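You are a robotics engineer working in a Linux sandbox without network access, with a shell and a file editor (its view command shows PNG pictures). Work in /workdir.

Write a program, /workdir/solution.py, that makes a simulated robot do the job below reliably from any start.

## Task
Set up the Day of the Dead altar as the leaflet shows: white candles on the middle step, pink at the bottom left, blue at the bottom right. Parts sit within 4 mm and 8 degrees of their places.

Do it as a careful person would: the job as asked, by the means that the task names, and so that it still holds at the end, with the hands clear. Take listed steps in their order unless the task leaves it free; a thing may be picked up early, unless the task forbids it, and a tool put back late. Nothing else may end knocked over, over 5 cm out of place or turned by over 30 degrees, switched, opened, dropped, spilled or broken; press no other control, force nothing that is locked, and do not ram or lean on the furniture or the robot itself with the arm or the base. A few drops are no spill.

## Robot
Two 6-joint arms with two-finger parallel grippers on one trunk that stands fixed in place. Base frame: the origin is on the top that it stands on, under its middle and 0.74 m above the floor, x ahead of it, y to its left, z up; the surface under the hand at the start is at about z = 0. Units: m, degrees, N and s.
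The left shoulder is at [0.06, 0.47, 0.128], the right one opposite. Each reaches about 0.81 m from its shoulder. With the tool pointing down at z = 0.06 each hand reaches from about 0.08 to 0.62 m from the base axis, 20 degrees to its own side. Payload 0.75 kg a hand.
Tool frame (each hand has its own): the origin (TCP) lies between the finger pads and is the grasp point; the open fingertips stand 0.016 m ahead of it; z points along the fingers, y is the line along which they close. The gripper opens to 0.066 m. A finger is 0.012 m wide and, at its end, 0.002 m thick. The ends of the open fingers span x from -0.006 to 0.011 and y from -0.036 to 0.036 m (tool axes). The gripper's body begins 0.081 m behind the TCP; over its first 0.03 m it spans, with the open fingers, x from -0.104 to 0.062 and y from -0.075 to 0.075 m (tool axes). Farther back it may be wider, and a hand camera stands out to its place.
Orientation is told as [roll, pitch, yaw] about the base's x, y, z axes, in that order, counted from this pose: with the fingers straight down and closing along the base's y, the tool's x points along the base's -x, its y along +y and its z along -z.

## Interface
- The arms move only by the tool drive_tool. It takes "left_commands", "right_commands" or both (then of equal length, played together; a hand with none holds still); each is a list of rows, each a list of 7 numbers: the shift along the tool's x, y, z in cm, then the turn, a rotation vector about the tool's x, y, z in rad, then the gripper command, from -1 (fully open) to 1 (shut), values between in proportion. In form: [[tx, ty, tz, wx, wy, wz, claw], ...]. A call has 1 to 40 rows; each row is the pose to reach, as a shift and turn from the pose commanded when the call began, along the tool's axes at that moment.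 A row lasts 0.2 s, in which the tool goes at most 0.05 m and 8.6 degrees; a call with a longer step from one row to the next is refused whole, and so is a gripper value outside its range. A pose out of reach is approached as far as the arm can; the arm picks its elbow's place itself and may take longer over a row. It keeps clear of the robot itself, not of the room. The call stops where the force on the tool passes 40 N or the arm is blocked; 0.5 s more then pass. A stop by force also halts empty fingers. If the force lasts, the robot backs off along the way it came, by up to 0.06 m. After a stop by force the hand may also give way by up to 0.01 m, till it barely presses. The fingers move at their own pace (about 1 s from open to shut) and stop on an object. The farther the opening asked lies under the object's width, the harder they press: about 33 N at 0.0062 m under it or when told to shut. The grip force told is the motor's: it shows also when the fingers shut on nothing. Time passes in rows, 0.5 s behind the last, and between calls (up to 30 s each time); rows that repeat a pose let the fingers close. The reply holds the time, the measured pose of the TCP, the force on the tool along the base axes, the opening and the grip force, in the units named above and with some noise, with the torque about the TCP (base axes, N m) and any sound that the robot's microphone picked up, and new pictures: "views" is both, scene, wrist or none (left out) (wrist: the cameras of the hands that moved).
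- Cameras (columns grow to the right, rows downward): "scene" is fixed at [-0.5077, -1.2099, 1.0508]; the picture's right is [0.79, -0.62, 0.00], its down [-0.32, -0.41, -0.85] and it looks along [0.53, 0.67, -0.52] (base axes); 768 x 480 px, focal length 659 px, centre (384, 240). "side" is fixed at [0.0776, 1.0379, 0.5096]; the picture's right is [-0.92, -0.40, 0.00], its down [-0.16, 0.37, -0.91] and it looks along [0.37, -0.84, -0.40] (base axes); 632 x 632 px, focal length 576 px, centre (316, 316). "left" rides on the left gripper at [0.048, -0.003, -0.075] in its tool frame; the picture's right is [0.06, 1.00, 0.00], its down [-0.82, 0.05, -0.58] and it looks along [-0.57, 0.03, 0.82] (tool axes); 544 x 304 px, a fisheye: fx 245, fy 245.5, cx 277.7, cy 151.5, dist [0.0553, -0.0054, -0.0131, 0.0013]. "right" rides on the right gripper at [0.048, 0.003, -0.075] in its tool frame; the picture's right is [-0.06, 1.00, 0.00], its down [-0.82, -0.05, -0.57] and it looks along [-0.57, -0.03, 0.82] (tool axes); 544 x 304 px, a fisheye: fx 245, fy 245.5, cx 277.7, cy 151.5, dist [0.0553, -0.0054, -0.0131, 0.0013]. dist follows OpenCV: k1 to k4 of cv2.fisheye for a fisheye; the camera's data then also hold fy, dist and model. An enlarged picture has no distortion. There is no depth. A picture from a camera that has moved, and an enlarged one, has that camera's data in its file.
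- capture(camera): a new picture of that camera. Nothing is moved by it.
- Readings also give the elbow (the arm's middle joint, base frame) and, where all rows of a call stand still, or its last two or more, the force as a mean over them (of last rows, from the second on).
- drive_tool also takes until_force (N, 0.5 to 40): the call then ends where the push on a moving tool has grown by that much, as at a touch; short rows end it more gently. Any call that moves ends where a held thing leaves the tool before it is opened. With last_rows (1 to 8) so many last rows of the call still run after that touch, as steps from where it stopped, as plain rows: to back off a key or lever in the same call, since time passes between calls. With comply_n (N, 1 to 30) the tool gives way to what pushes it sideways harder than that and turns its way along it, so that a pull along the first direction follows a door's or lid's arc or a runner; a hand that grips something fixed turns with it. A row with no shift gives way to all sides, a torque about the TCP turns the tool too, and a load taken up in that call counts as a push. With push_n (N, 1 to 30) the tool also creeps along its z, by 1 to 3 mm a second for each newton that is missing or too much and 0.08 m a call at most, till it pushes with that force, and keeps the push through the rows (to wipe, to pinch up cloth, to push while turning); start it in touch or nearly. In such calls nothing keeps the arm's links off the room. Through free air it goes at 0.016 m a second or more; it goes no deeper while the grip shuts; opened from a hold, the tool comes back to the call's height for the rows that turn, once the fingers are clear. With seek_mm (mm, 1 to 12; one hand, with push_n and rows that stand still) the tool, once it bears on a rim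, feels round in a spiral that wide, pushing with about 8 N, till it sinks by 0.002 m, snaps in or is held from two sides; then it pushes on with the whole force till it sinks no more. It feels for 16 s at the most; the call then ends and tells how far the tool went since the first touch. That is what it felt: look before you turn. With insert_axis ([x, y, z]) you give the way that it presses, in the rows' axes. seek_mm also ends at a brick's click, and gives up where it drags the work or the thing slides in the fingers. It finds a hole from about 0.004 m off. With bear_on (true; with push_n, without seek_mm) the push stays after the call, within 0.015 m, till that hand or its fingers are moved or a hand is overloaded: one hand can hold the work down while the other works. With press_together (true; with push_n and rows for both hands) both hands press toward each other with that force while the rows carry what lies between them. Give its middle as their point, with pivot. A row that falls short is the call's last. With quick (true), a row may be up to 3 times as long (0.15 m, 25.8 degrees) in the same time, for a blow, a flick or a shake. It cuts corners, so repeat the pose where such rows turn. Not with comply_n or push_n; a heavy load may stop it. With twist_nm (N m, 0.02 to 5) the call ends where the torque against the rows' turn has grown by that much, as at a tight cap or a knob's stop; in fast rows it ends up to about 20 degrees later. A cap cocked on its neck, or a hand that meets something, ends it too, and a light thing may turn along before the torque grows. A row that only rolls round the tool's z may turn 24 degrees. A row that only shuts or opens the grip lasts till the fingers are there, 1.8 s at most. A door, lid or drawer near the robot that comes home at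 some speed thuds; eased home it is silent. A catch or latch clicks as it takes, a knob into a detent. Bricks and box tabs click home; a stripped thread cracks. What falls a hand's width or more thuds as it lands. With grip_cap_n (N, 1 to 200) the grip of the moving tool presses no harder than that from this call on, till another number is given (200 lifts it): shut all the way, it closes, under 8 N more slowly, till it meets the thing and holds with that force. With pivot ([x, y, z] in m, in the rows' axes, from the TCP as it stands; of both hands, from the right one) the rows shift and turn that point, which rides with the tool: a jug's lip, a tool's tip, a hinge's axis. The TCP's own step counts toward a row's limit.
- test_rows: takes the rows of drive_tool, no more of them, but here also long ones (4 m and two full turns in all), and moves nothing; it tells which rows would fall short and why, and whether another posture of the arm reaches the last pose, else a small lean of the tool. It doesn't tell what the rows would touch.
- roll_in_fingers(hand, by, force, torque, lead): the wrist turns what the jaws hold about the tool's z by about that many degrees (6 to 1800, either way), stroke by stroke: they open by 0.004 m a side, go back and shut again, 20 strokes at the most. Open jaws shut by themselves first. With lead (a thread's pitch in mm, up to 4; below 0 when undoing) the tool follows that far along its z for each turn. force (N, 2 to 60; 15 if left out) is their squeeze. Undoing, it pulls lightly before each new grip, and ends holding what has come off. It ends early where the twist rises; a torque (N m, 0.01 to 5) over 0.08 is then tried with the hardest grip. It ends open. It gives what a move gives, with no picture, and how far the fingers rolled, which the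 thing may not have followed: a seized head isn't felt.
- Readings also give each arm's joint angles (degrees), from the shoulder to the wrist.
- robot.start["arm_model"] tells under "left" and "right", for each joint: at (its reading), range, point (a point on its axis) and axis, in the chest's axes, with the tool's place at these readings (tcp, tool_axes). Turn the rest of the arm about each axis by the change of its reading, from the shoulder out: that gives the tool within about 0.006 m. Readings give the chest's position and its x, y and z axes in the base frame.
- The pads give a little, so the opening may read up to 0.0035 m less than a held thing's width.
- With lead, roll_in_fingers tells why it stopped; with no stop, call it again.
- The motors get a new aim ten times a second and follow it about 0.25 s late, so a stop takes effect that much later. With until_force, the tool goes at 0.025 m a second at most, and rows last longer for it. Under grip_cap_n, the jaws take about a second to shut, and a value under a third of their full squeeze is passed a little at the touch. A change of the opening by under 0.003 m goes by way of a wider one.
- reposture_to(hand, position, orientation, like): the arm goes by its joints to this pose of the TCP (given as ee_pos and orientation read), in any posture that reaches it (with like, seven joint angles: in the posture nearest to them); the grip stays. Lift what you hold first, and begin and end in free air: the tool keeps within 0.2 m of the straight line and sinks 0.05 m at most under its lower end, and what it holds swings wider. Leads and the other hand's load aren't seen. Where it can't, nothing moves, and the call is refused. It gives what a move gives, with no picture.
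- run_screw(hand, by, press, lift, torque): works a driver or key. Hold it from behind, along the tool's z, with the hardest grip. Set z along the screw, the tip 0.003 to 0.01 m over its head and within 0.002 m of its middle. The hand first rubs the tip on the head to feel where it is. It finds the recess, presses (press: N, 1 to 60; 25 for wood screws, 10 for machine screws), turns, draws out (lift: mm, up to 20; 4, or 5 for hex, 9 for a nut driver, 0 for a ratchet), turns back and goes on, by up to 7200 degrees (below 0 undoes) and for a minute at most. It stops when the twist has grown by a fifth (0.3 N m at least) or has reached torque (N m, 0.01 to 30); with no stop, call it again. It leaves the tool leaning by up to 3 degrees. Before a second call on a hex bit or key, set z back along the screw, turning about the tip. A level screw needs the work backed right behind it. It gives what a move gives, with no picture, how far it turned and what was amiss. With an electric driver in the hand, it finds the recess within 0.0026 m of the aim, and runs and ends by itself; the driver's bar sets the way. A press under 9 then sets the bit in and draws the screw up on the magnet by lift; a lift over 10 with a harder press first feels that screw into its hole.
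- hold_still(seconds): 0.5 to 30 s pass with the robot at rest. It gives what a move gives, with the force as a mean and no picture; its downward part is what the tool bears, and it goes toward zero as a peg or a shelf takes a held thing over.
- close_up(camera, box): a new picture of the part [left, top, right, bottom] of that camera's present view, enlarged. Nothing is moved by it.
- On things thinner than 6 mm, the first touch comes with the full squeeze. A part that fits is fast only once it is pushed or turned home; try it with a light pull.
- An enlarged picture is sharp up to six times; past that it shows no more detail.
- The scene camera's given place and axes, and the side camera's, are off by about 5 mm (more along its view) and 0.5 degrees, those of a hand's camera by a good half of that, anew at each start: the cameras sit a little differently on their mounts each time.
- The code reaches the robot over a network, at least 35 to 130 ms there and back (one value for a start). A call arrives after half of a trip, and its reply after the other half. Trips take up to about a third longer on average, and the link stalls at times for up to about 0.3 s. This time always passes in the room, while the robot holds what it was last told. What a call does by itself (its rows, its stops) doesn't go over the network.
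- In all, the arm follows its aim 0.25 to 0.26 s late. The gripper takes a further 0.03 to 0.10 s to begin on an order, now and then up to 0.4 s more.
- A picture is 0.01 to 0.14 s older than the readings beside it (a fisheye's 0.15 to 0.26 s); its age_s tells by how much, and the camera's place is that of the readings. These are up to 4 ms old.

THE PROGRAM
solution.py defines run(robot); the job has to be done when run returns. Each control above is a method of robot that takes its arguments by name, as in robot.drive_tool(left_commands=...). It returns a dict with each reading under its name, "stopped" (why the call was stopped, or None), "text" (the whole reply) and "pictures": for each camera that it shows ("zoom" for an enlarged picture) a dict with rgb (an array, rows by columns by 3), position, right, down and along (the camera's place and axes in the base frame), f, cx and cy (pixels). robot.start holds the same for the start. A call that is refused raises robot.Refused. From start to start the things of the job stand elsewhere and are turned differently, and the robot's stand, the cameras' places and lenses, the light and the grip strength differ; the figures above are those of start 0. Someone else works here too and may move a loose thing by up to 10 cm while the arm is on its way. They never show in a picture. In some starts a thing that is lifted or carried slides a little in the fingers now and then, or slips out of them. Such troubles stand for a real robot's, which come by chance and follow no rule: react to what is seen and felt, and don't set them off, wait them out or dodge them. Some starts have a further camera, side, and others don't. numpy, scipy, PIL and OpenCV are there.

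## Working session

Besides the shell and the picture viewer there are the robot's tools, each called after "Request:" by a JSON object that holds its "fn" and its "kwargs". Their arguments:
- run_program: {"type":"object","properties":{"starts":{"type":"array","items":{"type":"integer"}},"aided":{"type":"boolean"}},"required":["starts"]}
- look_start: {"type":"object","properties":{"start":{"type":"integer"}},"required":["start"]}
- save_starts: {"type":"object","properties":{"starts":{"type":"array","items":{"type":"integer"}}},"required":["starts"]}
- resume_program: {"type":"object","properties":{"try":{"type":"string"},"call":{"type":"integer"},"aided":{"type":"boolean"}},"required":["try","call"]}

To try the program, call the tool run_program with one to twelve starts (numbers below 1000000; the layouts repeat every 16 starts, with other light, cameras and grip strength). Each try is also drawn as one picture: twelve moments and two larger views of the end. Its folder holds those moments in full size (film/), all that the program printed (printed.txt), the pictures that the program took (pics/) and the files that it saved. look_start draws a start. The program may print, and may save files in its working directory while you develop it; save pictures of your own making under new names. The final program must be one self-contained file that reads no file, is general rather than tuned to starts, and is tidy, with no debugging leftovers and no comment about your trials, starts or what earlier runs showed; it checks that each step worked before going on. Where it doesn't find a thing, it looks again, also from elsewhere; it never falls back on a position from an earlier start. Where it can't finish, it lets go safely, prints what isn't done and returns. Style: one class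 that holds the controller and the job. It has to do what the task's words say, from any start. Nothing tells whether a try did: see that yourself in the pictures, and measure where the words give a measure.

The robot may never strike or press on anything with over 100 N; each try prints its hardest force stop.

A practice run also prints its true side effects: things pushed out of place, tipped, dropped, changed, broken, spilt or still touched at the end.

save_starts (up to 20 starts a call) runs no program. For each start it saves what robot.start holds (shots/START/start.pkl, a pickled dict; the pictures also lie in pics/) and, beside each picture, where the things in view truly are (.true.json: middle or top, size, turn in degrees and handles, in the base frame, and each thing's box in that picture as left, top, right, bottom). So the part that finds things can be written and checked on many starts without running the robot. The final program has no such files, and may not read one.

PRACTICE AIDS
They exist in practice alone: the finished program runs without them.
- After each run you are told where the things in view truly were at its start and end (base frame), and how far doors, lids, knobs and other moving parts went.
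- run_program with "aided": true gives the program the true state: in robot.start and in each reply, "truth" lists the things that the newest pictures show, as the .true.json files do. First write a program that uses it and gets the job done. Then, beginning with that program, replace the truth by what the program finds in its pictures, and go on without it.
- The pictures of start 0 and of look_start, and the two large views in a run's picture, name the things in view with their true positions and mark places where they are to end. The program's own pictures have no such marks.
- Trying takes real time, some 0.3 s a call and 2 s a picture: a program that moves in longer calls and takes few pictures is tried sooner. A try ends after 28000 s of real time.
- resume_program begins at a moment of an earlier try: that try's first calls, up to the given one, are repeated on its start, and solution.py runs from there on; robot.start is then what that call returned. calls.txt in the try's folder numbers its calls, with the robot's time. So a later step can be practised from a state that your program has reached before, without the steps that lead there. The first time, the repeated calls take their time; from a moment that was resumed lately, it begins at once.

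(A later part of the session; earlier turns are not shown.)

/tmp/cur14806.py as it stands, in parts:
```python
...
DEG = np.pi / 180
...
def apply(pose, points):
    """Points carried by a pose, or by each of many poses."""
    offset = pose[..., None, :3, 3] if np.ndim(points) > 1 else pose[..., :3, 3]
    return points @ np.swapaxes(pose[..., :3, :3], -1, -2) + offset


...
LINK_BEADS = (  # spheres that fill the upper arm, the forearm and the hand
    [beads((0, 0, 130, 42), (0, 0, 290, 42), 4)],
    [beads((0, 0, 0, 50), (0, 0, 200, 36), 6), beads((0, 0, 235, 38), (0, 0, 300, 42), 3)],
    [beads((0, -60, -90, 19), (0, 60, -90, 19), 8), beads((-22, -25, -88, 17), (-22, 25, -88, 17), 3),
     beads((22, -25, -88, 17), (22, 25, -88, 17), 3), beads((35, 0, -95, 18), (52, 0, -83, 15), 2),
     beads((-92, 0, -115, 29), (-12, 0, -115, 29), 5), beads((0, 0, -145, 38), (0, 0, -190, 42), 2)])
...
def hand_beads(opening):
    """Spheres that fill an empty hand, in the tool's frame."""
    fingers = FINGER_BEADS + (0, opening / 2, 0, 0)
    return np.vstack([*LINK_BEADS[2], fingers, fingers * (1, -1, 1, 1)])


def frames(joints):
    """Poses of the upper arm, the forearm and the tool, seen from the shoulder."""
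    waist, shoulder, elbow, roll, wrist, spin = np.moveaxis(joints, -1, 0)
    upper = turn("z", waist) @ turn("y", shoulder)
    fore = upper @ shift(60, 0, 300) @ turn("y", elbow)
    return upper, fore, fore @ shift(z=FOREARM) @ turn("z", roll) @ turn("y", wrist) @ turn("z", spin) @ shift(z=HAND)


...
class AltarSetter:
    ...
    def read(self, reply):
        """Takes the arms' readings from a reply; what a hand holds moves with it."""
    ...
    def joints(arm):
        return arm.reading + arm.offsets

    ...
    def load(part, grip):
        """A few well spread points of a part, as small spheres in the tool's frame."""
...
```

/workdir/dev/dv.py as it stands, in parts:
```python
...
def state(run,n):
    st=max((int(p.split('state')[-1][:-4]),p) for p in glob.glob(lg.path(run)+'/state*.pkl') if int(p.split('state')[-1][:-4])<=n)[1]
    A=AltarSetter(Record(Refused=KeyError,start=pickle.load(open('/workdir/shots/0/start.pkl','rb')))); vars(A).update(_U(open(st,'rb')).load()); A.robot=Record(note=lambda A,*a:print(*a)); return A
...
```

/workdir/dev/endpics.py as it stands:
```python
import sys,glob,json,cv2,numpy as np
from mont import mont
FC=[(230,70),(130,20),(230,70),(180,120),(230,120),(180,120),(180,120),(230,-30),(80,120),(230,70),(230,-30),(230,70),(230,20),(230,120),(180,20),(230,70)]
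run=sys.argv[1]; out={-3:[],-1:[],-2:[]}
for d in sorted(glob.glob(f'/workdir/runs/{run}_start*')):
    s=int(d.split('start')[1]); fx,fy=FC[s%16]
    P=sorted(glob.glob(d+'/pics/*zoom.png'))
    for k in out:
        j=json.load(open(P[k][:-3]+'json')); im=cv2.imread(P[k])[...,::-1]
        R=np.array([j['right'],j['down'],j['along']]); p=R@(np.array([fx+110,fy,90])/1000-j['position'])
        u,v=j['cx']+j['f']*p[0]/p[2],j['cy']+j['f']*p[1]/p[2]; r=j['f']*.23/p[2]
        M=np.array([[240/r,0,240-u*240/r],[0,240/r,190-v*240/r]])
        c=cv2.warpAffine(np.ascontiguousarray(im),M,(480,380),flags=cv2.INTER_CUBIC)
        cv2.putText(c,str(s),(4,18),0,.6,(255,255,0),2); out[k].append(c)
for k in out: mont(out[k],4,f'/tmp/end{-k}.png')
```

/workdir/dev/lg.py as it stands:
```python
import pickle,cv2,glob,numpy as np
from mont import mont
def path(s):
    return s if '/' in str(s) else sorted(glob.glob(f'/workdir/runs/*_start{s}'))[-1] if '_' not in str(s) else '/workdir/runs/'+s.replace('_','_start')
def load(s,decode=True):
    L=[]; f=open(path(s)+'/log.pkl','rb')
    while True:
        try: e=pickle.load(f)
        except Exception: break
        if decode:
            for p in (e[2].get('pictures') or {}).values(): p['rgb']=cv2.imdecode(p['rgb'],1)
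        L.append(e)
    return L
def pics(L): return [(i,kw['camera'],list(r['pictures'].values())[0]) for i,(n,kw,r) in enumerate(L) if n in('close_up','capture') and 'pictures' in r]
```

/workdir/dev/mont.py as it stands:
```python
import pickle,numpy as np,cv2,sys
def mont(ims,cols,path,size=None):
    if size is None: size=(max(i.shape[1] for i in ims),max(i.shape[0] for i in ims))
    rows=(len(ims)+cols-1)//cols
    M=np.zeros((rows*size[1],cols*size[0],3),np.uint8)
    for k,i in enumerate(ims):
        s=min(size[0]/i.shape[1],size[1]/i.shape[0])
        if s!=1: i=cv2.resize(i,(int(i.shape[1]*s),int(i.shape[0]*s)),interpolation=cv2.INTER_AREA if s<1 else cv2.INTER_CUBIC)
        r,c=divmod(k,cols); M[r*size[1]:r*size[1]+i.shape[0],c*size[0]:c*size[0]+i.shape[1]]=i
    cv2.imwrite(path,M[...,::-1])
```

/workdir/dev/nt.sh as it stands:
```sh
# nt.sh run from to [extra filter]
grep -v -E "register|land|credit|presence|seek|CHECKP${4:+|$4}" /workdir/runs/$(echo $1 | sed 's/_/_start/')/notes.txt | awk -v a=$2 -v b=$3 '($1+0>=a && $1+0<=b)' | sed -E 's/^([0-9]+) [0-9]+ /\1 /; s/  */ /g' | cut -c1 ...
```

Request:
{"fn": "run_program", "kwargs": {"starts": [400,401,402,403,404,405,406,407,408,409,410,411]}}

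```text
start 400: the program ran to its end; ended at 1153 s after 458 calls; force stops 0; side effects: none; picture: runs/043_start400/film.png
truly, at the start (base frame, m): wooden cross middle [0.46, -0.274, 0.084], turned -62.0 degrees; clay candlestick middle [0.356, 0.316, 0.022], turned 100.0 degrees; altar candle middle [0.359, -0.242, 0.052], turned -62.0 degrees; clay candlestick middle [0.117, 0.228, 0.022], turned 128.0 degrees; altar candle middle [0.405, -0.331, 0.052], turned -62.0 degrees; clay candlestick middle [0.297, 0.457, 0.022], turned -173.0 degrees; altar candle middle [0.429, -0.375, 0.052], turned -62.0 degrees; clay candlestick middle [0.199, 0.293, 0.022], turned 178.0 degrees; altar candle middle [0.382, -0.287, 0.052], turned -62.0 degrees; bud vase middle [0.293, 0.538, 0.029], turned 17.0 degrees; paper marigold middle [0.536, -0.383, 0.013], turned 163.0 degrees; bud vase middle [0.407, 0.502, 0.029], turned -172.0 degrees; paper marigold middle [0.666, -0.046, 0.014], turned 90.0 degrees; cane arch middle [0.507, 0.428, 0.117], turned -91.0 degrees; vine ring middle [0.6, 0.125, 0.008], turned 144.0 degrees; gourd bowl middle [0.212, -0.315, 0.021], turned 22.0 degrees
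truly, at the end (base frame, m): wooden cross middle [0.46, 0.07, 0.136], turned 90.0 degrees; clay candlestick middle [0.374, 0.163, 0.081], turned 56.0 degrees; altar candle middle [0.374, 0.164, 0.127], turned 46.0 degrees; clay candlestick middle [0.281, 0.207, 0.049], turned 162.0 degrees; altar candle middle [0.375, -0.025, 0.127], turned 44.0 degrees; clay candlestick middle [0.375, -0.026, 0.081], turned 0.0 degrees; altar candle middle [0.281, 0.207, 0.095], turned -103.0 degrees; clay candlestick middle [0.28, -0.064, 0.049], turned 149.0 degrees; altar candle middle [0.281, -0.064, 0.095], turned -26.0 degrees; bud vase middle [0.451, 0.139, 0.12], turned 108.0 degrees; paper marigold middle [0.452, 0.001, 0.157], turned 153.0 degrees; bud vase middle [0.452, 0.001, 0.12], turned -84.0 degrees; paper marigold middle [0.452, 0.139, 0.157], turned 77.0 degrees; cane arch middle [0.49, 0.07, 0.169], turned -90.0 degrees; vine ring middle [0.376, 0.07, 0.067], turned -156.0 degrees; gourd bowl middle [0.376, 0.07, 0.088], turned 126.0 degrees
The altar is set up.

start 401: the program ran to its end; ended at 1072 s after 427 calls; force stops 0; side effects: none; picture: runs/043_start401/film.png
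truly, at the start (base frame, m): wooden cross middle [0.377, -0.361, 0.084], turned -103.0 degrees; clay candlestick middle [0.108, 0.091, 0.022], turned 124.0 degrees; altar candle middle [0.32, -0.272, 0.052], turned -103.0 degrees; clay candlestick middle [0.22, 0.5, 0.022], turned -151.0 degrees; altar candle middle [0.298, -0.369, 0.052], turned -103.0 degrees; clay candlestick middle [0.193, 0.366, 0.022], turned 25.0 degrees; altar candle middle [0.287, -0.418, 0.052], turned -103.0 degrees; clay candlestick middle [0.131, 0.267, 0.022], turned -70.0 degrees; altar candle middle [0.309, -0.32, 0.052], turned -103.0 degrees; bud vase middle [0.041, 0.214, 0.029], turned -98.0 degrees; paper marigold middle [0.51, -0.081, 0.014], turned 84.0 degrees; bud vase middle [0.3, 0.456, 0.029], turned -33.0 degrees; paper marigold middle [0.197, -0.186, 0.027], turned 140.0 degrees; cane arch middle [0.412, 0.345, 0.117], turned -89.0 degrees; vine ring middle [0.309, 0.297, 0.008], turned 109.0 degrees; gourd bowl middle [0.179, -0.329, 0.021], turned 28.0 degrees
truly, at the end (base frame, m): wooden cross middle [0.36, 0.02, 0.136], turned -89.0 degrees; clay candlestick middle [0.274, -0.075, 0.081], turned 170.0 degrees; altar candle middle [0.275, 0.114, 0.127], turned -104.0 degrees; clay candlestick middle [0.18, -0.115, 0.049], turned -15.0 degrees; altar candle middle [0.275, -0.075, 0.127], turned -104.0 degrees; clay candlestick middle [0.179, 0.154, 0.049], turned -22.0 degrees; altar candle middle [0.18, 0.154, 0.095], turned -135.0 degrees; clay candlestick middle [0.274, 0.114, 0.081], turned -131.0 degrees; altar candle middle [0.18, -0.115, 0.095], turned -60.0 degrees; bud vase middle [0.352, -0.05, 0.12], turned -167.0 degrees; paper marigold middle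 [0.352, 0.09, 0.157], turned 65.0 degrees; bud vase middle [0.352, 0.09, 0.12], turned 72.0 degrees; paper marigold middle [0.352, -0.049, 0.157], turned -61.0 degrees; cane arch middle [0.39, 0.02, 0.169], turned -90.0 degrees; vine ring middle [0.274, 0.021, 0.067], turned 7.0 degrees; gourd bowl middle [0.274, 0.021, 0.088], turned 137.0 degrees
The altar is set up.

start 402: the program ran to its end; ended at 1337 s after 524 calls; force stops 0; side effects: none; picture: runs/043_start402/film.png
truly, at the start (base frame, m): wooden cross middle [0.436, -0.225, 0.084], turned -96.0 degrees; clay candlestick middle [0.214, 0.283, 0.022], turned 3.0 degrees; altar candle middle [0.369, -0.142, 0.052], turned -96.0 degrees; clay candlestick middle [0.238, 0.353, 0.022], turned -23.0 degrees; altar candle middle [0.359, -0.242, 0.052], turned -96.0 degrees; clay candlestick middle [0.313, 0.321, 0.022], turned 145.0 degrees; altar candle middle [0.353, -0.292, 0.052], turned -96.0 degrees; clay candlestick middle [0.354, 0.577, 0.022], turned -152.0 degrees; altar candle middle [0.364, -0.192, 0.052], turned -96.0 degrees; bud vase middle [0.218, 0.536, 0.029], turned -39.0 degrees; paper marigold middle [0.681, -0.277, 0.014], turned 29.0 degrees; bud vase middle [0.349, 0.447, 0.029], turned -23.0 degrees; paper marigold middle [0.604, -0.12, 0.013], turned -16.0 degrees; cane arch middle [0.517, 0.442, 0.117], turned -92.0 degrees; vine ring middle [0.603, -0.001, 0.008], turned 13.0 degrees; gourd bowl middle [0.402, -0.479, 0.021], turned -24.0 degrees
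truly, at the end (base frame, m): wooden cross middle [0.46, 0.07, 0.136], turned -90.0 degrees; clay candlestick middle [0.28, 0.206, 0.049], turned 4.0 degrees; altar candle middle [0.376, 0.166, 0.127], turned -106.0 degrees; clay candlestick middle [0.28, -0.064, 0.049], turned 173.0 degrees; altar candle middle [0.374, -0.027, 0.127], turned -105.0 degrees; clay candlestick middle [0.374, -0.027, 0.081], turned 86.0 degrees; altar candle middle [0.28, 0.207, 0.095], turned 16.0 degrees; clay candlestick middle [0.375, 0.166, 0.081], turned 119.0 degrees; altar candle middle [0.281, -0.063, 0.095], turned -86.0 degrees; bud vase middle [0.452, 0.14, 0.12], turned 50.0 degrees; paper marigold middle [0.452, 0.14, 0.157], turned 88.0 degrees; bud vase middle [0.453, -0.001, 0.12], turned -120.0 degrees; paper marigold middle [0.453, -0.003, 0.157], turned 84.0 degrees; cane arch middle [0.49, 0.07, 0.169], turned -90.0 degrees; vine ring middle [0.374, 0.071, 0.067], turned -85.0 degrees; gourd bowl middle [0.374, 0.071, 0.088], turned 95.0 degrees
Setback: the cross has turned in the fingers
Setback: the left arm stopped: the vase slipped out
The altar is set up.

start 403: the program ran to its end; ended at 1184 s after 470 calls; force stops 0; side effects: none; picture: runs/043_start403/film.png
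truly, at the start (base frame, m): wooden cross middle [0.449, -0.184, 0.084], turned -87.0 degrees; clay candlestick middle [0.112, 0.04, 0.022], turned -152.0 degrees; altar candle middle [0.371, -0.112, 0.052], turned -87.0 degrees; clay candlestick middle [0.311, 0.436, 0.022], turned 54.0 degrees; altar candle middle [0.376, -0.212, 0.052], turned -87.0 degrees; clay candlestick middle [0.049, 0.172, 0.022], turned 107.0 degrees; altar candle middle [0.378, -0.262, 0.052], turned -87.0 degrees; clay candlestick middle [0.139, 0.58, 0.022], turned -44.0 degrees; altar candle middle [0.373, -0.162, 0.052], turned -87.0 degrees; bud vase middle [0.275, 0.33, 0.029], turned 118.0 degrees; paper marigold middle [0.177, -0.279, 0.014], turned -135.0 degrees; bud vase middle [0.489, 0.268, 0.029], turned 168.0 degrees; paper marigold middle [0.303, -0.351, 0.013], turned -115.0 degrees; cane arch middle [0.483, 0.45, 0.117], turned -94.0 degrees; vine ring middle [0.502, 0.17, 0.008], turned 165.0 degrees; gourd bowl middle [0.199, -0.133, 0.021], turned -88.0 degrees
truly, at the end (base frame, m): wooden cross middle [0.41, 0.12, 0.136], turned 90.0 degrees; clay candlestick middle [0.326, 0.215, 0.081], turned -135.0 degrees; altar candle middle [0.326, 0.215, 0.127], turned -90.0 degrees; clay candlestick middle [0.229, 0.253, 0.049], turned 11.0 degrees; altar candle middle [0.325, 0.024, 0.127], turned -107.0 degrees; clay candlestick middle [0.325, 0.024, 0.081], turned 170.0 degrees; altar candle middle [0.229, 0.253, 0.095], turned -145.0 degrees; clay candlestick middle [0.23, -0.016, 0.049], turned 91.0 degrees; altar candle middle [0.23, -0.016, 0.095], turned -50.0 degrees; bud vase middle [0.403, 0.189, 0.12], turned -121.0 degrees; paper marigold middle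 [0.402, 0.05, 0.157], turned 105.0 degrees; bud vase middle [0.402, 0.05, 0.12], turned -53.0 degrees; paper marigold middle [0.402, 0.19, 0.157], turned 96.0 degrees; cane arch middle [0.44, 0.12, 0.169], turned -90.0 degrees; vine ring middle [0.325, 0.122, 0.067], turned -17.0 degrees; gourd bowl middle [0.325, 0.122, 0.088], turned -61.0 degrees
Setback: it found no way there; nothing moved
Setback: it found no way there; nothing moved
The altar is set up.

start 404: the program ran to its end; ended at 1181 s after 453 calls; force stops 0; side effects: none; picture: runs/043_start404/film.png
truly, at the start (base frame, m): wooden cross middle [0.495, -0.205, 0.084], turned -90.0 degrees; clay candlestick middle [0.205, 0.113, 0.022], turned 23.0 degrees; altar candle middle [0.42, -0.129, 0.052], turned -90.0 degrees; clay candlestick middle [0.323, 0.311, 0.022], turned 143.0 degrees; altar candle middle [0.42, -0.23, 0.052], turned -90.0 degrees; clay candlestick middle [0.401, 0.477, 0.022], turned -180.0 degrees; altar candle middle [0.42, -0.28, 0.052], turned -90.0 degrees; clay candlestick middle [0.423, 0.613, 0.022], turned -80.0 degrees; altar candle middle [0.42, -0.18, 0.052], turned -90.0 degrees; bud vase middle [0.292, 0.506, 0.029], turned 89.0 degrees; paper marigold middle [0.446, -0.094, 0.032], turned -150.0 degrees; bud vase middle [0.189, 0.266, 0.029], turned -115.0 degrees; paper marigold middle [0.489, -0.397, 0.014], turned 54.0 degrees; cane arch middle [0.516, 0.443, 0.117], turned -94.0 degrees; vine ring middle [0.326, 0.605, 0.008], turned -36.0 degrees; gourd bowl middle [0.311, -0.339, 0.021], turned -114.0 degrees
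truly, at the end (base frame, m): wooden cross middle [0.46, 0.12, 0.136], turned 90.0 degrees; clay candlestick middle [0.282, 0.256, 0.049], turned 6.0 degrees; altar candle middle [0.376, 0.215, 0.127], turned -102.0 degrees; clay candlestick middle [0.281, -0.015, 0.049], turned 158.0 degrees; altar candle middle [0.376, 0.024, 0.127], turned -102.0 degrees; clay candlestick middle [0.376, 0.024, 0.081], turned 149.0 degrees; altar candle middle [0.282, 0.256, 0.095], turned -137.0 degrees; clay candlestick middle [0.376, 0.215, 0.081], turned -169.0 degrees; altar candle middle [0.281, -0.015, 0.095], turned -71.0 degrees; bud vase middle [0.452, 0.189, 0.12], turned -177.0 degrees; paper marigold middle [0.453, 0.189, 0.157], turned -44.0 degrees; bud vase middle [0.452, 0.05, 0.12], turned -131.0 degrees; paper marigold middle [0.452, 0.051, 0.157], turned 96.0 degrees; cane arch middle [0.49, 0.12, 0.169], turned -90.0 degrees; vine ring middle [0.376, 0.12, 0.067], turned -123.0 degrees; gourd bowl middle [0.376, 0.12, 0.088], turned -2.0 degrees
The altar is set up.

start 405: the program ran to its end; ended at 1148 s after 443 calls; force stops 0; side effects: none; picture: runs/043_start405/film.png
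truly, at the start (base frame, m): wooden cross middle [0.575, -0.126, 0.084], turned -96.0 degrees; clay candlestick middle [0.385, 0.576, 0.022], turned 71.0 degrees; altar candle middle [0.507, -0.044, 0.052], turned -96.0 degrees; clay candlestick middle [0.384, 0.43, 0.022], turned 96.0 degrees; altar candle middle [0.497, -0.144, 0.052], turned -96.0 degrees; clay candlestick middle [0.5, 0.275, 0.022], turned 90.0 degrees; altar candle middle [0.492, -0.193, 0.052], turned -96.0 degrees; clay candlestick middle [0.165, 0.363, 0.022], turned -25.0 degrees; altar candle middle [0.502, -0.094, 0.052], turned -96.0 degrees; bud vase middle [0.399, 0.339, 0.029], turned -29.0 degrees; paper marigold middle [0.189, -0.248, 0.014], turned 142.0 degrees; bud vase middle [0.21, 0.524, 0.029], turned 176.0 degrees; paper marigold middle [0.203, -0.127, 0.014], turned 88.0 degrees; cane arch middle [0.482, 0.473, 0.117], turned -87.0 degrees; vine ring middle [0.134, 0.26, 0.008], turned 178.0 degrees; gourd bowl middle [0.31, -0.367, 0.021], turned 169.0 degrees
truly, at the end (base frame, m): wooden cross middle [0.41, 0.12, 0.136], turned 89.0 degrees; clay candlestick middle [0.326, 0.215, 0.081], turned -20.0 degrees; altar candle middle [0.324, 0.023, 0.127], turned -109.0 degrees; clay candlestick middle [0.324, 0.023, 0.081], turned 80.0 degrees; altar candle middle [0.326, 0.215, 0.127], turned -32.0 degrees; clay candlestick middle [0.23, -0.015, 0.049], turned -29.0 degrees; altar candle middle [0.231, 0.256, 0.095], turned 3.0 degrees; clay candlestick middle [0.231, 0.256, 0.049], turned -70.0 degrees; altar candle middle [0.23, -0.014, 0.095], turned -51.0 degrees; bud vase middle [0.403, 0.049, 0.12], turned 78.0 degrees; paper marigold middle [0.403, 0.05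, 0.157], turned 99.0 degrees; bud vase middle [0.402, 0.19, 0.12], turned -77.0 degrees; paper marigold middle [0.402, 0.19, 0.157], turned 108.0 degrees; cane arch middle [0.44, 0.12, 0.169], turned -90.0 degrees; vine ring middle [0.326, 0.119, 0.067], turned 89.0 degrees; gourd bowl middle [0.326, 0.119, 0.088], turned -59.0 degrees
Setback: the fingers missed the ring
The altar is set up.

start 406: the program ran to its end; ended at 1264 s after 494 calls; force stops 0; side effects: none; picture: runs/043_start406/film.png
truly, at the start (base frame, m): wooden cross middle [0.445, -0.205, 0.084], turned -90.0 degrees; clay candlestick middle [0.272, 0.311, 0.022], turned -108.0 degrees; altar candle middle [0.37, -0.13, 0.052], turned -90.0 degrees; clay candlestick middle [0.061, 0.229, 0.022], turned 111.0 degrees; altar candle middle [0.37, -0.23, 0.052], turned -90.0 degrees; clay candlestick middle [0.493, 0.129, 0.022], turned -88.0 degrees; altar candle middle [0.37, -0.28, 0.052], turned -90.0 degrees; clay candlestick middle [0.268, 0.415, 0.022], turned -34.0 degrees; altar candle middle [0.37, -0.18, 0.052], turned -90.0 degrees; bud vase middle [0.276, 0.489, 0.029], turned -106.0 degrees; paper marigold middle [0.577, 0.039, 0.013], turned 144.0 degrees; bud vase middle [0.349, 0.352, 0.029], turned -18.0 degrees; paper marigold middle [0.632, -0.229, 0.014], turned 61.0 degrees; cane arch middle [0.45, 0.466, 0.117], turned -91.0 degrees; vine ring middle [0.511, 0.206, 0.008], turned -88.0 degrees; gourd bowl middle [0.197, -0.238, 0.021], turned 176.0 degrees
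truly, at the end (base frame, m): wooden cross middle [0.41, 0.12, 0.136], turned 90.0 degrees; clay candlestick middle [0.326, 0.024, 0.081], turned -64.0 degrees; altar candle middle [0.326, 0.214, 0.127], turned -104.0 degrees; clay candlestick middle [0.23, 0.255, 0.049], turned 153.0 degrees; altar candle middle [0.326, 0.024, 0.127], turned -104.0 degrees; clay candlestick middle [0.326, 0.214, 0.081], turned -73.0 degrees; altar candle middle [0.231, 0.256, 0.095], turned -141.0 degrees; clay candlestick middle [0.23, -0.015, 0.049], turned -96.0 degrees; altar candle middle [0.23, -0.015, 0.095], turned -62.0 degrees; bud vase middle [0.402, 0.189, 0.12], turned -2.0 degrees; paper marigold middle [0.402, 0.19, 0.157], turned 120.0 degrees; bud vase middle [0.403, 0.049, 0.12], turned 88.0 degrees; paper marigold middle [0.404, 0.048, 0.157], turned 35.0 degrees; cane arch middle [0.443, 0.12, 0.169], turned -90.0 degrees; vine ring middle [0.325, 0.12, 0.067], turned 93.0 degrees; gourd bowl middle [0.325, 0.12, 0.088], turned -93.0 degrees
Setback: things have been moved
The altar is set up.

start 407: the program ran to its end; ended at 1284 s after 507 calls; force stops 0; side effects: none; picture: runs/043_start407/film.png
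truly, at the start (base frame, m): wooden cross middle [0.552, -0.365, 0.084], turned -86.0 degrees; clay candlestick middle [0.146, 0.252, 0.022], turned 54.0 degrees; altar candle middle [0.472, -0.295, 0.052], turned -86.0 degrees; clay candlestick middle [0.148, 0.35, 0.022], turned -149.0 degrees; altar candle middle [0.479, -0.395, 0.052], turned -86.0 degrees; clay candlestick middle [0.276, 0.181, 0.022], turned 69.0 degrees; altar candle middle [0.482, -0.445, 0.052], turned -86.0 degrees; clay candlestick middle [0.406, 0.473, 0.022], turned -127.0 degrees; altar candle middle [0.476, -0.345, 0.052], turned -86.0 degrees; bud vase middle [0.062, 0.244, 0.029], turned 23.0 degrees; paper marigold middle [0.562, -0.196, 0.014], turned 176.0 degrees; bud vase middle [0.389, 0.191, 0.029], turned 52.0 degrees; paper marigold middle [0.364, -0.379, 0.014], turned 149.0 degrees; cane arch middle [0.523, 0.322, 0.117], turned -97.0 degrees; vine ring middle [0.641, -0.077, 0.008], turned 155.0 degrees; gourd bowl middle [0.251, -0.347, 0.021], turned -50.0 degrees
truly, at the end (base frame, m): wooden cross middle [0.46, -0.03, 0.136], turned -90.0 degrees; clay candlestick middle [0.281, 0.104, 0.049], turned 36.0 degrees; altar candle middle [0.376, 0.064, 0.127], turned -14.0 degrees; clay candlestick middle [0.281, -0.164, 0.049], turned 0.0 degrees; altar candle middle [0.375, -0.125, 0.127], turned -104.0 degrees; clay candlestick middle [0.376, 0.064, 0.081], turned 53.0 degrees; altar candle middle [0.28, 0.104, 0.095], turned -48.0 degrees; clay candlestick middle [0.375, -0.125, 0.081], turned 113.0 degrees; altar candle middle [0.281, -0.164, 0.095], turned -42.0 degrees; bud vase middle [0.452, 0.04, 0.12], turned -98.0 degrees; paper marigold middle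 [0.454, -0.102, 0.157], turned 130.0 degrees; bud vase middle [0.452, -0.101, 0.12], turned 157.0 degrees; paper marigold middle [0.452, 0.04, 0.157], turned 97.0 degrees; cane arch middle [0.49, -0.03, 0.169], turned -90.0 degrees; vine ring middle [0.374, -0.03, 0.067], turned -68.0 degrees; gourd bowl middle [0.374, -0.03, 0.088], turned 42.0 degrees
Setback: things have been moved
Setback: the fingers missed the ring
The altar is set up.

start 408: the program ran to its end; ended at 1246 s after 473 calls; force stops 0; side effects: none; picture: runs/043_start408/film.png
truly, at the start (base frame, m): wooden cross middle [0.325, -0.227, 0.084], turned -91.0 degrees; clay candlestick middle [0.206, 0.492, 0.022], turned -169.0 degrees; altar candle middle [0.251, -0.151, 0.052], turned -91.0 degrees; clay candlestick middle [-0.052, 0.313, 0.022], turned 155.0 degrees; altar candle middle [0.249, -0.251, 0.052], turned -91.0 degrees; clay candlestick middle [0.408, 0.177, 0.022], turned 48.0 degrees; altar candle middle [0.248, -0.301, 0.052], turned -91.0 degrees; clay candlestick middle [0.268, 0.62, 0.022], turned -179.0 degrees; altar candle middle [0.25, -0.201, 0.052], turned -91.0 degrees; bud vase middle [0.186, 0.6, 0.029], turned 141.0 degrees; paper marigold middle [0.448, -0.203, 0.014], turned -3.0 degrees; bud vase middle [0.134, 0.347, 0.029], turned 178.0 degrees; paper marigold middle [0.488, 0.037, 0.014], turned 86.0 degrees; cane arch middle [0.367, 0.498, 0.117], turned -90.0 degrees; vine ring middle [0.256, 0.411, 0.008], turned -107.0 degrees; gourd bowl middle [0.106, -0.259, 0.021], turned 68.0 degrees
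truly, at the end (base frame, m): wooden cross middle [0.31, 0.12, 0.136], turned 90.0 degrees; clay candlestick middle [0.224, 0.026, 0.081], turned 10.0 degrees; altar candle middle [0.226, 0.215, 0.127], turned -78.0 degrees; clay candlestick middle [0.13, -0.015, 0.049], turned 172.0 degrees; altar candle middle [0.225, 0.026, 0.127], turned -87.0 degrees; clay candlestick middle [0.129, 0.255, 0.049], turned -56.0 degrees; altar candle middle [0.129, 0.255, 0.095], turned 31.0 degrees; clay candlestick middle [0.225, 0.215, 0.081], turned 16.0 degrees; altar candle middle [0.131, -0.015, 0.095], turned -62.0 degrees; bud vase middle [0.303, 0.19, 0.12], turned -157.0 degrees; paper marigold middle [0.302, 0.191, 0.157], turned 69.0 degrees; bud vase middle [0.302, 0.051, 0.12], turned 80.0 degrees; paper marigold middle [0.302, 0.051, 0.157], turned 61.0 degrees; cane arch middle [0.34, 0.12, 0.169], turned -90.0 degrees; vine ring middle [0.225, 0.121, 0.067], turned 178.0 degrees; gourd bowl middle [0.225, 0.121, 0.088], turned -173.0 degrees
Setback: things have been moved
Setback: things have been moved
The altar is set up.

start 409: the program ran to its end; ended at 1371 s after 542 calls; force stops 0; side effects: none; picture: runs/043_start409/film.png
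truly, at the start (base frame, m): wooden cross middle [0.487, -0.3, 0.084], turned -92.0 degrees; clay candlestick middle [0.286, 0.525, 0.022], turned 34.0 degrees; altar candle middle [0.415, -0.222, 0.052], turned -92.0 degrees; clay candlestick middle [0.292, 0.303, 0.022], turned 14.0 degrees; altar candle middle [0.411, -0.322, 0.052], turned -92.0 degrees; clay candlestick middle [0.249, 0.443, 0.022], turned -162.0 degrees; altar candle middle [0.409, -0.371, 0.052], turned -92.0 degrees; clay candlestick middle [0.115, 0.223, 0.022], turned 26.0 degrees; altar candle middle [0.413, -0.272, 0.052], turned -92.0 degrees; bud vase middle [0.426, 0.422, 0.029], turned 85.0 degrees; paper marigold middle [0.529, -0.113, 0.013], turned -179.0 degrees; bud vase middle [0.381, 0.539, 0.029], turned -93.0 degrees; paper marigold middle [0.577, -0.174, 0.013], turned 160.0 degrees; cane arch middle [0.528, 0.453, 0.117], turned -90.0 degrees; vine ring middle [0.428, 0.319, 0.008], turned -98.0 degrees; gourd bowl middle [0.217, -0.34, 0.021], turned 87.0 degrees
truly, at the end (base frame, m): wooden cross middle [0.46, 0.07, 0.136], turned 89.0 degrees; clay candlestick middle [0.375, -0.025, 0.081], turned -178.0 degrees; altar candle middle [0.376, 0.166, 0.127], turned 14.0 degrees; clay candlestick middle [0.376, 0.165, 0.081], turned -17.0 degrees; altar candle middle [0.375, -0.024, 0.127], turned -102.0 degrees; clay candlestick middle [0.28, -0.066, 0.049], turned 7.0 degrees; altar candle middle [0.279, 0.204, 0.095], turned 31.0 degrees; clay candlestick middle [0.279, 0.203, 0.049], turned 57.0 degrees; altar candle middle [0.281, -0.066, 0.095], turned -58.0 degrees; bud vase middle [0.452, 0.0, 0.12], turned -169.0 degrees; paper marigold middle [0.451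, 0.001, 0.157], turned 75.0 degrees; bud vase middle [0.452, 0.139, 0.12], turned -6.0 degrees; paper marigold middle [0.453, 0.14, 0.157], turned 129.0 degrees; cane arch middle [0.49, 0.07, 0.169], turned -90.0 degrees; vine ring middle [0.374, 0.07, 0.067], turned 95.0 degrees; gourd bowl middle [0.374, 0.07, 0.088], turned -148.0 degrees
Setback: things have been moved
The altar is set up.

start 410: the program ran to its end; ended at 1132 s after 441 calls; force stops 0; side effects: none; picture: runs/043_start410/film.png
truly, at the start (base frame, m): wooden cross middle [0.454, -0.372, 0.084], turned -91.0 degrees; clay candlestick middle [0.381, 0.253, 0.022], turned 94.0 degrees; altar candle middle [0.38, -0.295, 0.052], turned -91.0 degrees; clay candlestick middle [0.276, 0.228, 0.022], turned 68.0 degrees; altar candle middle [0.379, -0.395, 0.052], turned -91.0 degrees; clay candlestick middle [0.146, 0.203, 0.022], turned 118.0 degrees; altar candle middle [0.378, -0.445, 0.052], turned -91.0 degrees; clay candlestick middle [0.358, 0.432, 0.022], turned -59.0 degrees; altar candle middle [0.38, -0.345, 0.052], turned -91.0 degrees; bud vase middle [0.147, 0.339, 0.029], turned -162.0 degrees; paper marigold middle [0.656, -0.486, 0.013], turned -61.0 degrees; bud vase middle [0.208, 0.095, 0.029], turned -168.0 degrees; paper marigold middle [0.431, -0.262, 0.032], turned 146.0 degrees; cane arch middle [0.531, 0.338, 0.117], turned -92.0 degrees; vine ring middle [0.591, -0.053, 0.008], turned 90.0 degrees; gourd bowl middle [0.241, -0.462, 0.021], turned -68.0 degrees
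truly, at the end (base frame, m): wooden cross middle [0.46, -0.03, 0.136], turned -90.0 degrees; clay candlestick middle [0.375, 0.065, 0.081], turned 50.0 degrees; altar candle middle [0.376, 0.065, 0.127], turned -14.0 degrees; clay candlestick middle [0.28, 0.104, 0.049], turned 49.0 degrees; altar candle middle [0.376, -0.125, 0.127], turned -106.0 degrees; clay candlestick middle [0.376, -0.126, 0.081], turned 58.0 degrees; altar candle middle [0.28, 0.105, 0.095], turned -61.0 degrees; clay candlestick middle [0.28, -0.164, 0.049], turned -60.0 degrees; altar candle middle [0.281, -0.164, 0.095], turned -57.0 degrees; bud vase middle [0.453, 0.04, 0.12], turned 18.0 degrees; paper marigold middle [0.453, -0.099, 0.157], turned 67.0 degrees; bud vase middle [0.453, -0.099, 0.12], turned -151.0 degrees; paper marigold middle [0.454, 0.038, 0.157], turned -106.0 degrees; cane arch middle [0.49, -0.03, 0.169], turned -90.0 degrees; vine ring middle [0.376, -0.03, 0.067], turned -120.0 degrees; gourd bowl middle [0.376, -0.031, 0.088], turned 82.0 degrees
The altar is set up.

start 411: the program ran to its end; ended at 1313 s after 489 calls; force stops 0; side effects: none; picture: runs/043_start411/film.png
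truly, at the start (base frame, m): wooden cross middle [0.484, -0.236, 0.084], turned -91.0 degrees; clay candlestick middle [0.358, 0.522, 0.022], turned 120.0 degrees; altar candle middle [0.41, -0.16, 0.052], turned -91.0 degrees; clay candlestick middle [0.347, 0.287, 0.022], turned 146.0 degrees; altar candle middle [0.408, -0.26, 0.052], turned -91.0 degrees; clay candlestick middle [0.349, 0.405, 0.022], turned -55.0 degrees; altar candle middle [0.407, -0.31, 0.052], turned -91.0 degrees; clay candlestick middle [0.145, 0.323, 0.022], turned -35.0 degrees; altar candle middle [0.409, -0.21, 0.052], turned -91.0 degrees; bud vase middle [0.239, 0.305, 0.029], turned 119.0 degrees; paper marigold middle [0.416, -0.416, 0.014], turned 89.0 degrees; bud vase middle [0.448, 0.445, 0.029], turned 0.0 degrees; paper marigold middle [0.601, -0.22, 0.014], turned -165.0 degrees; cane arch middle [0.532, 0.433, 0.117], turned -88.0 degrees; vine ring middle [0.447, 0.327, 0.008], turned -81.0 degrees; gourd bowl middle [0.2, -0.318, 0.021], turned 133.0 degrees
truly, at the end (base frame, m): wooden cross middle [0.46, 0.07, 0.136], turned 90.0 degrees; clay candlestick middle [0.375, -0.026, 0.081], turned 121.0 degrees; altar candle middle [0.376, 0.165, 0.127], turned 11.0 degrees; clay candlestick middle [0.376, 0.165, 0.081], turned 131.0 degrees; altar candle middle [0.375, -0.025, 0.127], turned -105.0 degrees; clay candlestick middle [0.28, 0.205, 0.049], turned -86.0 degrees; altar candle middle [0.281, 0.205, 0.095], turned -137.0 degrees; clay candlestick middle [0.281, -0.065, 0.049], turned -171.0 degrees; altar candle middle [0.281, -0.065, 0.095], turned -63.0 degrees; bud vase middle [0.451, 0.139, 0.12], turned -89.0 degrees; paper marigold middle [0.451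, 0.139, 0.157], turned 107.0 degrees; bud vase middle [0.453, -0.001, 0.12], turned -16.0 degrees; paper marigold middle [0.452, -0.002, 0.157], turned 160.0 degrees; cane arch middle [0.49, 0.07, 0.169], turned -90.0 degrees; vine ring middle [0.375, 0.071, 0.067], turned 116.0 degrees; gourd bowl middle [0.375, 0.071, 0.088], turned -105.0 degrees
Setback: the left arm stopped: the vase slipped out
Setback: the left arm stopped: the vase slipped out
Setback: things have been moved
The altar is set up.
```

```bash
cd /workdir/dev; python - 043 < endpics.py; python - 043 < endxy.py | cut -c1-70; grep -v -E "drive_tool|close_up" /workdir/runs/043_start403/calls.txt | tr '\n' ';' | cut -c1-900; echo; grep -l "found no way" /workdir/runs/*/printed.txt /workdir/runs/*/notes.txt
```

```text
400 tamal 1.9 mm (from plate 1.5) -1.4 deg | plate 0.9 | [0.7 1.8] [-0
401 tamal 0.7 mm (from plate 0.9) -0.0 deg | plate 1.1 | [-0.7 -0. ] [
402 tamal 2.1 mm (from plate 1.7) -1.4 deg | plate 1.9 | [2.1 0.5] [0.
403 tamal 1.9 mm (from plate 1.8) 0.4 deg | plate 0.3 | [ 1.9 -0.1] [0
404 tamal 2.9 mm (from plate 1.0) -2.1 deg | plate 2.0 | [2.8 0.8] [1.
405 tamal 1.0 mm (from plate 0.8) -2.9 deg | plate 0.3 | [1.  0.3] [0.
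406 tamal 3.1 mm (from plate 2.6) 3.4 deg | plate 0.9 | [ 2.9 -0.8] [ 
407 tamal 1.2 mm (from plate 1.2) -1.1 deg | plate 2.4 | [1.2 0.2] [ 2
408 tamal 1.0 mm (from plate 1.0) 0.3 deg | plate 0.8 | [-0.9 -0.5] [ 
409 tamal 2.2 mm (from plate 0.5) 0.8 deg | plate 2.0 | [ 2.2 -0.6] [ 
410 tamal 1.1 mm (from plate 0.9) -0.1 deg | plate 1.2 | [ 1.1 -0. ] [
411 tamal 2.1 mm (from plate 1.6) -2.4 deg | plate 0.5 | [ 1.4 -1.6] [
1 0.8 s reposture_to;3 4.1 s reposture_to;6 10.0 s reposture_to;8 15.1 s reposture_to;456 1151.8 s reposture_to;458 1156.9 s reposture_to;

/workdir/runs/043_start403/printed.txt
/workdir/runs/018_start51/notes.txt
```

View /tmp/end3.png

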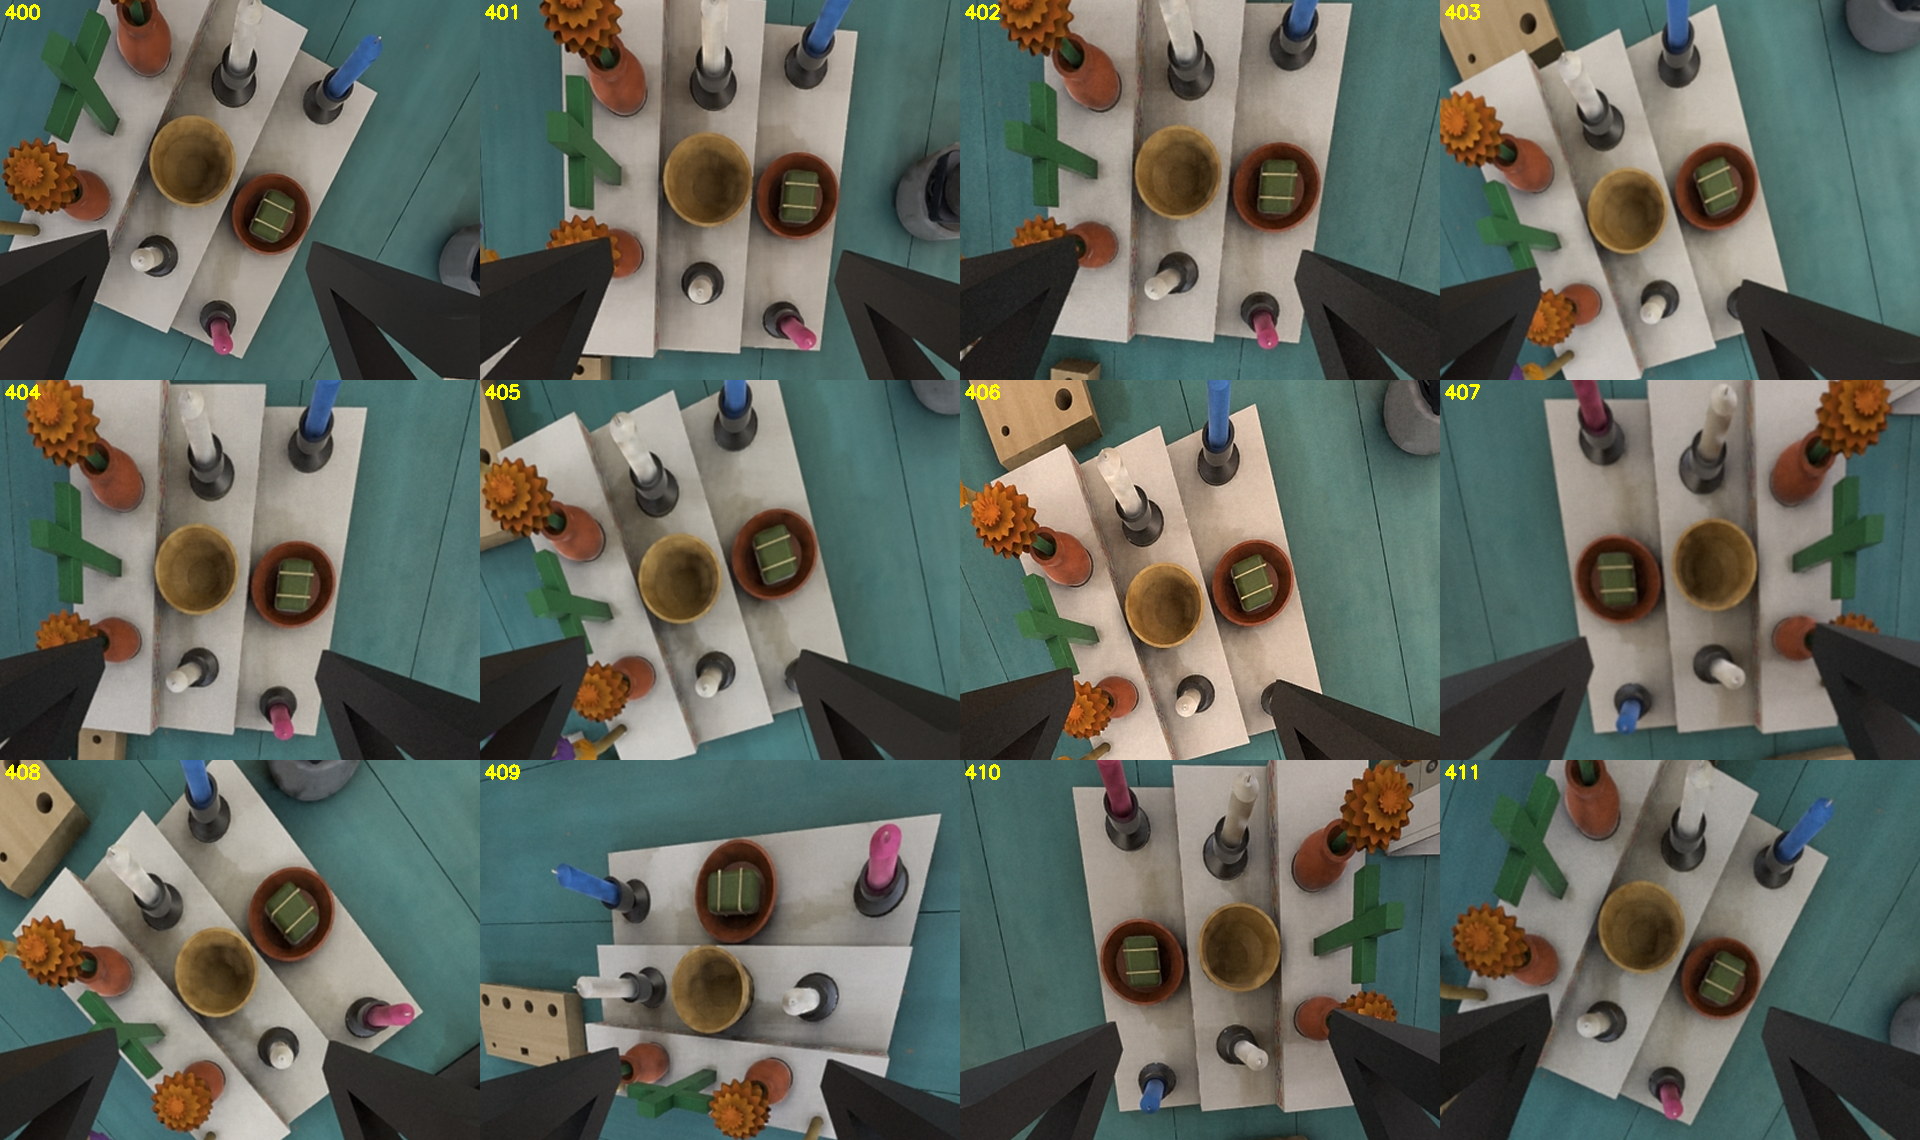

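```bash
cd /workdir/dev; python - <<'E'
from dv import *
for run,ns in (('018_51',range(353,360)),('028_99',range(280,285))):
    L=lg.load(run,False)
    for n in ns:
        name,kw,r=L[n]
        print(run,n,name,list(kw)[:1],kw.get('hand',''),r.get('refused',''),r.get('stopped'),[l[:260] for l in r.get('text','').split('\n') if 'reach' in l or 'clear' in l],r.get('left_joint angles'),r.get('right_joint angles'))
E
sh nt.sh 018_51 340 362 | cut -c1-140; sh nt.sh 028_99 278 290 | cut -c1-140
```

```text
018_51 353 close_up ['camera']   None [] None None
018_51 354 drive_tool ['right_commands']   None [] [62.5, 33.7, 0.0, 51.9, -6.6, 91.0, 34.5] [61.7, 2.4, 0.0, 62.0, 15.9, 67.2, -32.1]
018_51 355 drive_tool ['right_commands']   None ['right hand out of reach, approached as far as the arm can: row 18 (row 18: the arm would meet the other arm; short by 0.018 m and 1.0 degrees)'] [62.5, 33.8, 0.0, 51.8, -6.6, 91.1, 34.5] [78.9, 8.4, 0.0, 68.3, -11.9, 58.6, -90.7]
018_51 356 reposture_to ['hand'] right it found no way there; nothing moved None [] None None
018_51 357 drive_tool ['right_commands']   None [] [62.5, 33.8, 0.0, 51.7, -6.6, 91.1, 34.5] [-4.2, -38.3, 0.0, 87.9, 0.0, 100.3, -2.7]
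018_51 358 drive_tool ['left_commands']   None [] [2.1, -38.1, 0.0, 88.0, -4.5, 98.4, 3.5] [-4.2, -38.4, 0.0, 88.0, 0.0, 100.4, -2.7]
018_51 359 drive_tool ['right_commands']   None [] [2.1, -38.2, 0.0, 88.2, -4.5, 98.4, 3.5] [54.4, 17.5, 0.0, 81.4, 44.4, 51.6, -119.7]
028_99 280 close_up ['camera']   None [] None None
028_99 281 close_up ['camera']   None [] None None
028_99 282 drive_tool ['right_commands']   None ['right hand out of reach, approached as far as the arm can: row 21 (row 21: the arm would meet the other arm; short by 0.01 m and 4.0 degrees)'] [61.7, 36.2, 0.0, 47.5, -5.5, 94.0, 34.0] [70.3, 1.0, 0.0, 75.6, 7.2, 50.1, -59.9]
028_99 283 reposture_to ['hand'] right  None [] [61.7, 36.2, 0.0, 47.5, -5.5, 94.0, 34.0] [70.3, 1.0, 0.0, 75.6, 7.2, 50.3, -59.9]
028_99 284 drive_tool ['right_commands']   None [] [61.7, 36.3, 0.0, 47.4, -5.5, 94.1, 34.0] [-0.1, -38.4, 0.0, 87.7, -3.0, 100.6, 0.1]
341 before grasp 0.96 [-0.54 -1.47 0.07] [-0.03 -0.01 -0.05] [0.96] candlestick
342 at grasp [ 1.76 0.62 0.83 -0.36 0.04 0.19]
343 width 28.30 30
347 measure 0.84 [ 1.97 0.09 -1.83 -0.51 -6.4 0.1 ] [0.77 0.84 0.84 0.81]
349 dipped -1.01 [-0.95 0.69 1.99]
353 placed 0.85 [ 0.93 0.02 -0.12] [ 0.54 -0.06 -0.05] [0.85] candlestick
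353 move candlestick left -12.79 [304.57 436.12 22.77] to [225.14 254.86 27. ] tilt 10.00 open 46
356 TROUBLE Refused('it found no way there; nothing moved') Traceback (most recent call last):
358 move candlestick left -12.18 [304.57 436.12 22.77] to [225.14 254.86 27. ] tilt 10.00 open 46
361 before grasp 0.95 [0.35 0.26 0.04] [0.04 0.03 0.02] [0.95] candlestick
362 at grasp [-0.75 1.89 0.33 -0.19 0.1 -0.11]
281 placed 0.84 [-0.05 -1.15 0.05] [ 0.37 3.29 -0.03] [0.77 0.84 0.85 0.83] candlestick
281 move candlestick left -12.79 [304.36 436.19 22.49] to [225.01 255.23 27. ] tilt 0.00 open 46
283 TROUBLE RuntimeError('the right arm stopped: it did not follow') 
```

```bash
cd /workdir/runs/043_start403; awk '{d=$2-t; if ($1!=n+1) print "gap before",$0; n=$1; t=$2; s=s ($4=="close_up"?"P":($4=="drive_tool"?(d>7?"D":"d"):"R")); if (n%100==0){print n,s; s=""}} END{print n,s}' calls.txt; sed -n 444,460p calls.txt | tr '\n' ';'; echo; ls film | tr '\n' ' '; cd /workdir/dev; python - <<'E'
from dv import *
for run,ns in (('026_86',[457]),('028_96',[187,200])):
    L=lg.load(run,False)
    for n in ns: print(run,n,[l[:200] for l in L[n][2].get('text','').split('\n') if 'reach' in l])
for run,n in (('018_51',355),('028_99',282),('028_96',187),('028_96',200)):
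    L=lg.load(run,False); A=state(run,n); A.read(L[n][2]); l,r=A.arms
    def gap(ls,rs):
        P=[np.vstack([np.c_[apply(p,g[:,:3]),g[:,3]] for p,g in zip(ps,[np.vstack(x) for x in LINK_BEADS[:2]]+[hand_beads(66)])]) for ps in (ls,rs)]
        D=cdist(P[0][:,:3],P[1][:,:3])-P[0][:,3:]-P[1][:,3]; i,j=np.unravel_index(D.argmin(),D.shape); return round(D.min()),int(i),int(j)
    print(run,'true',gap(*[[a.base@p for p in frames(A.joints(a))] for a in A.arms]),'as read',gap(*[[a.shoulder@p for p in frames(a.reading)] for a in A.arms]),[(a.offsets/DEG).round(1) for a in A.arms],[(a.base-a.shoulder)[:3,3].round() for a in A.arms])
E
```

```text
100 RdRddRdRdPPdPdPdPdPdPdPdPdPdPdPdPddPdPdPdPdPdPdPdPdPdPdPdPdDdPddddPPddddddddPPddPPddPddddddPPddddddD
200 dPPddddPPddPPDDdPdddDdPPddddddddPPdDdPdddDdPPddddddPPDdPdddDdPPddddPPdddPPddPPddPddddPPdddddPPddPPDd
300 DPdddDdPPdddddPPdDPddddPPddddddddPPDdPddddPPddddddddddPPDdPddddPPddddddddPPdddddddPPddddddddPPDddddd
400 DPddddPPdddddddddPPddPdddDdPPdddddddddddPPDdPddddPPddddddPPddPddddPPdddddddPPddPdddDdPPddddddPPdDdPd
466 dddPPdddddddddPPdDPdddDdPPdddddddddPPddPdddDdPPdddddPPdRdRdPdPddPd
444 1131.0 s drive_tool;445 1132.4 s drive_tool;446 1132.5 s close_up;447 1132.6 s close_up;448 1135.8 s drive_tool;449 1136.8 s drive_tool;450 1138.9 s drive_tool;451 1140.9 s drive_tool;452 1144.5 s drive_tool;453 1144.6 s close_up;454 1144.8 s close_up;455 1150.9 s drive_tool;456 1151.8 s reposture_to;457 1156.1 s drive_tool;458 1156.9 s reposture_to;459 1162.1 s drive_tool;460 1162.2 s close_up;
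00_0s.png 01_44s.png 02_71s.png 03_112s.png 04_205s.png 05_288s.png 06_368s.png 07_514s.png 08_720s.png 09_937s.png 10_1041s.png 11_1184s.png 026_86 457 ["left hand out of reach, approached as far as the arm can: row 10 (row 10: the arm would meet the robot's body; short by 0.009 m and 0.0 degrees)"]
028_96 187 ["right hand out of reach, approached as far as the arm can: row 5 (row 5: the arm would meet the robot's body; short by 0.004 m and 0.0 degrees)"]
028_96 200 ["right hand out of reach, approached as far as the arm can: row 2 (row 2: the arm would meet the robot's body; short by 0.003 m and 0.0 degrees)"]
018_51 true (31, 9, 79) as read (10, 9, 79) [array([ 1.7, -0.2, -0.5, -4.4,  2.3,  3.4]), array([-0.6, -0.1,  0.2,  3.4, -0.5, -0.7])] [array([-0.,  4.,  1.]), array([-1., -4.,  0.])]
028_99 true (26, 11, 79) as read (8, 10, 79) [array([ 1.7, -0.3, -0.4, -4.4,  2.3,  3.9]), array([-0.6, -0.2,  0.3,  3.4, -0.5, -0.7])] [array([-0.,  4.,  0.]), array([-0., -3.,  0.])]
028_96 true (65, 53, 29) as read (55, 53, 29) [array([ 1.2,  0.6, -0.2, -2.7,  1.8, -1.7]), array([-0.3, -0.2,  0.1,  2.6, -0.6,  2.1])] [array([-0.,  3.,  1.]), array([ 0., -3.,  1.])]
028_96 true (82, 71, 29) as read (83, 71, 29) [array([ 1.2,  0.6, -0.2, -2.7,  1.8, -1.7]), array([-0.3, -0.2,  0.1,  2.6, -0.6,  2.1])] [array([-0.,  3.,  1.]), array([ 0., -3.,  1.])]
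```

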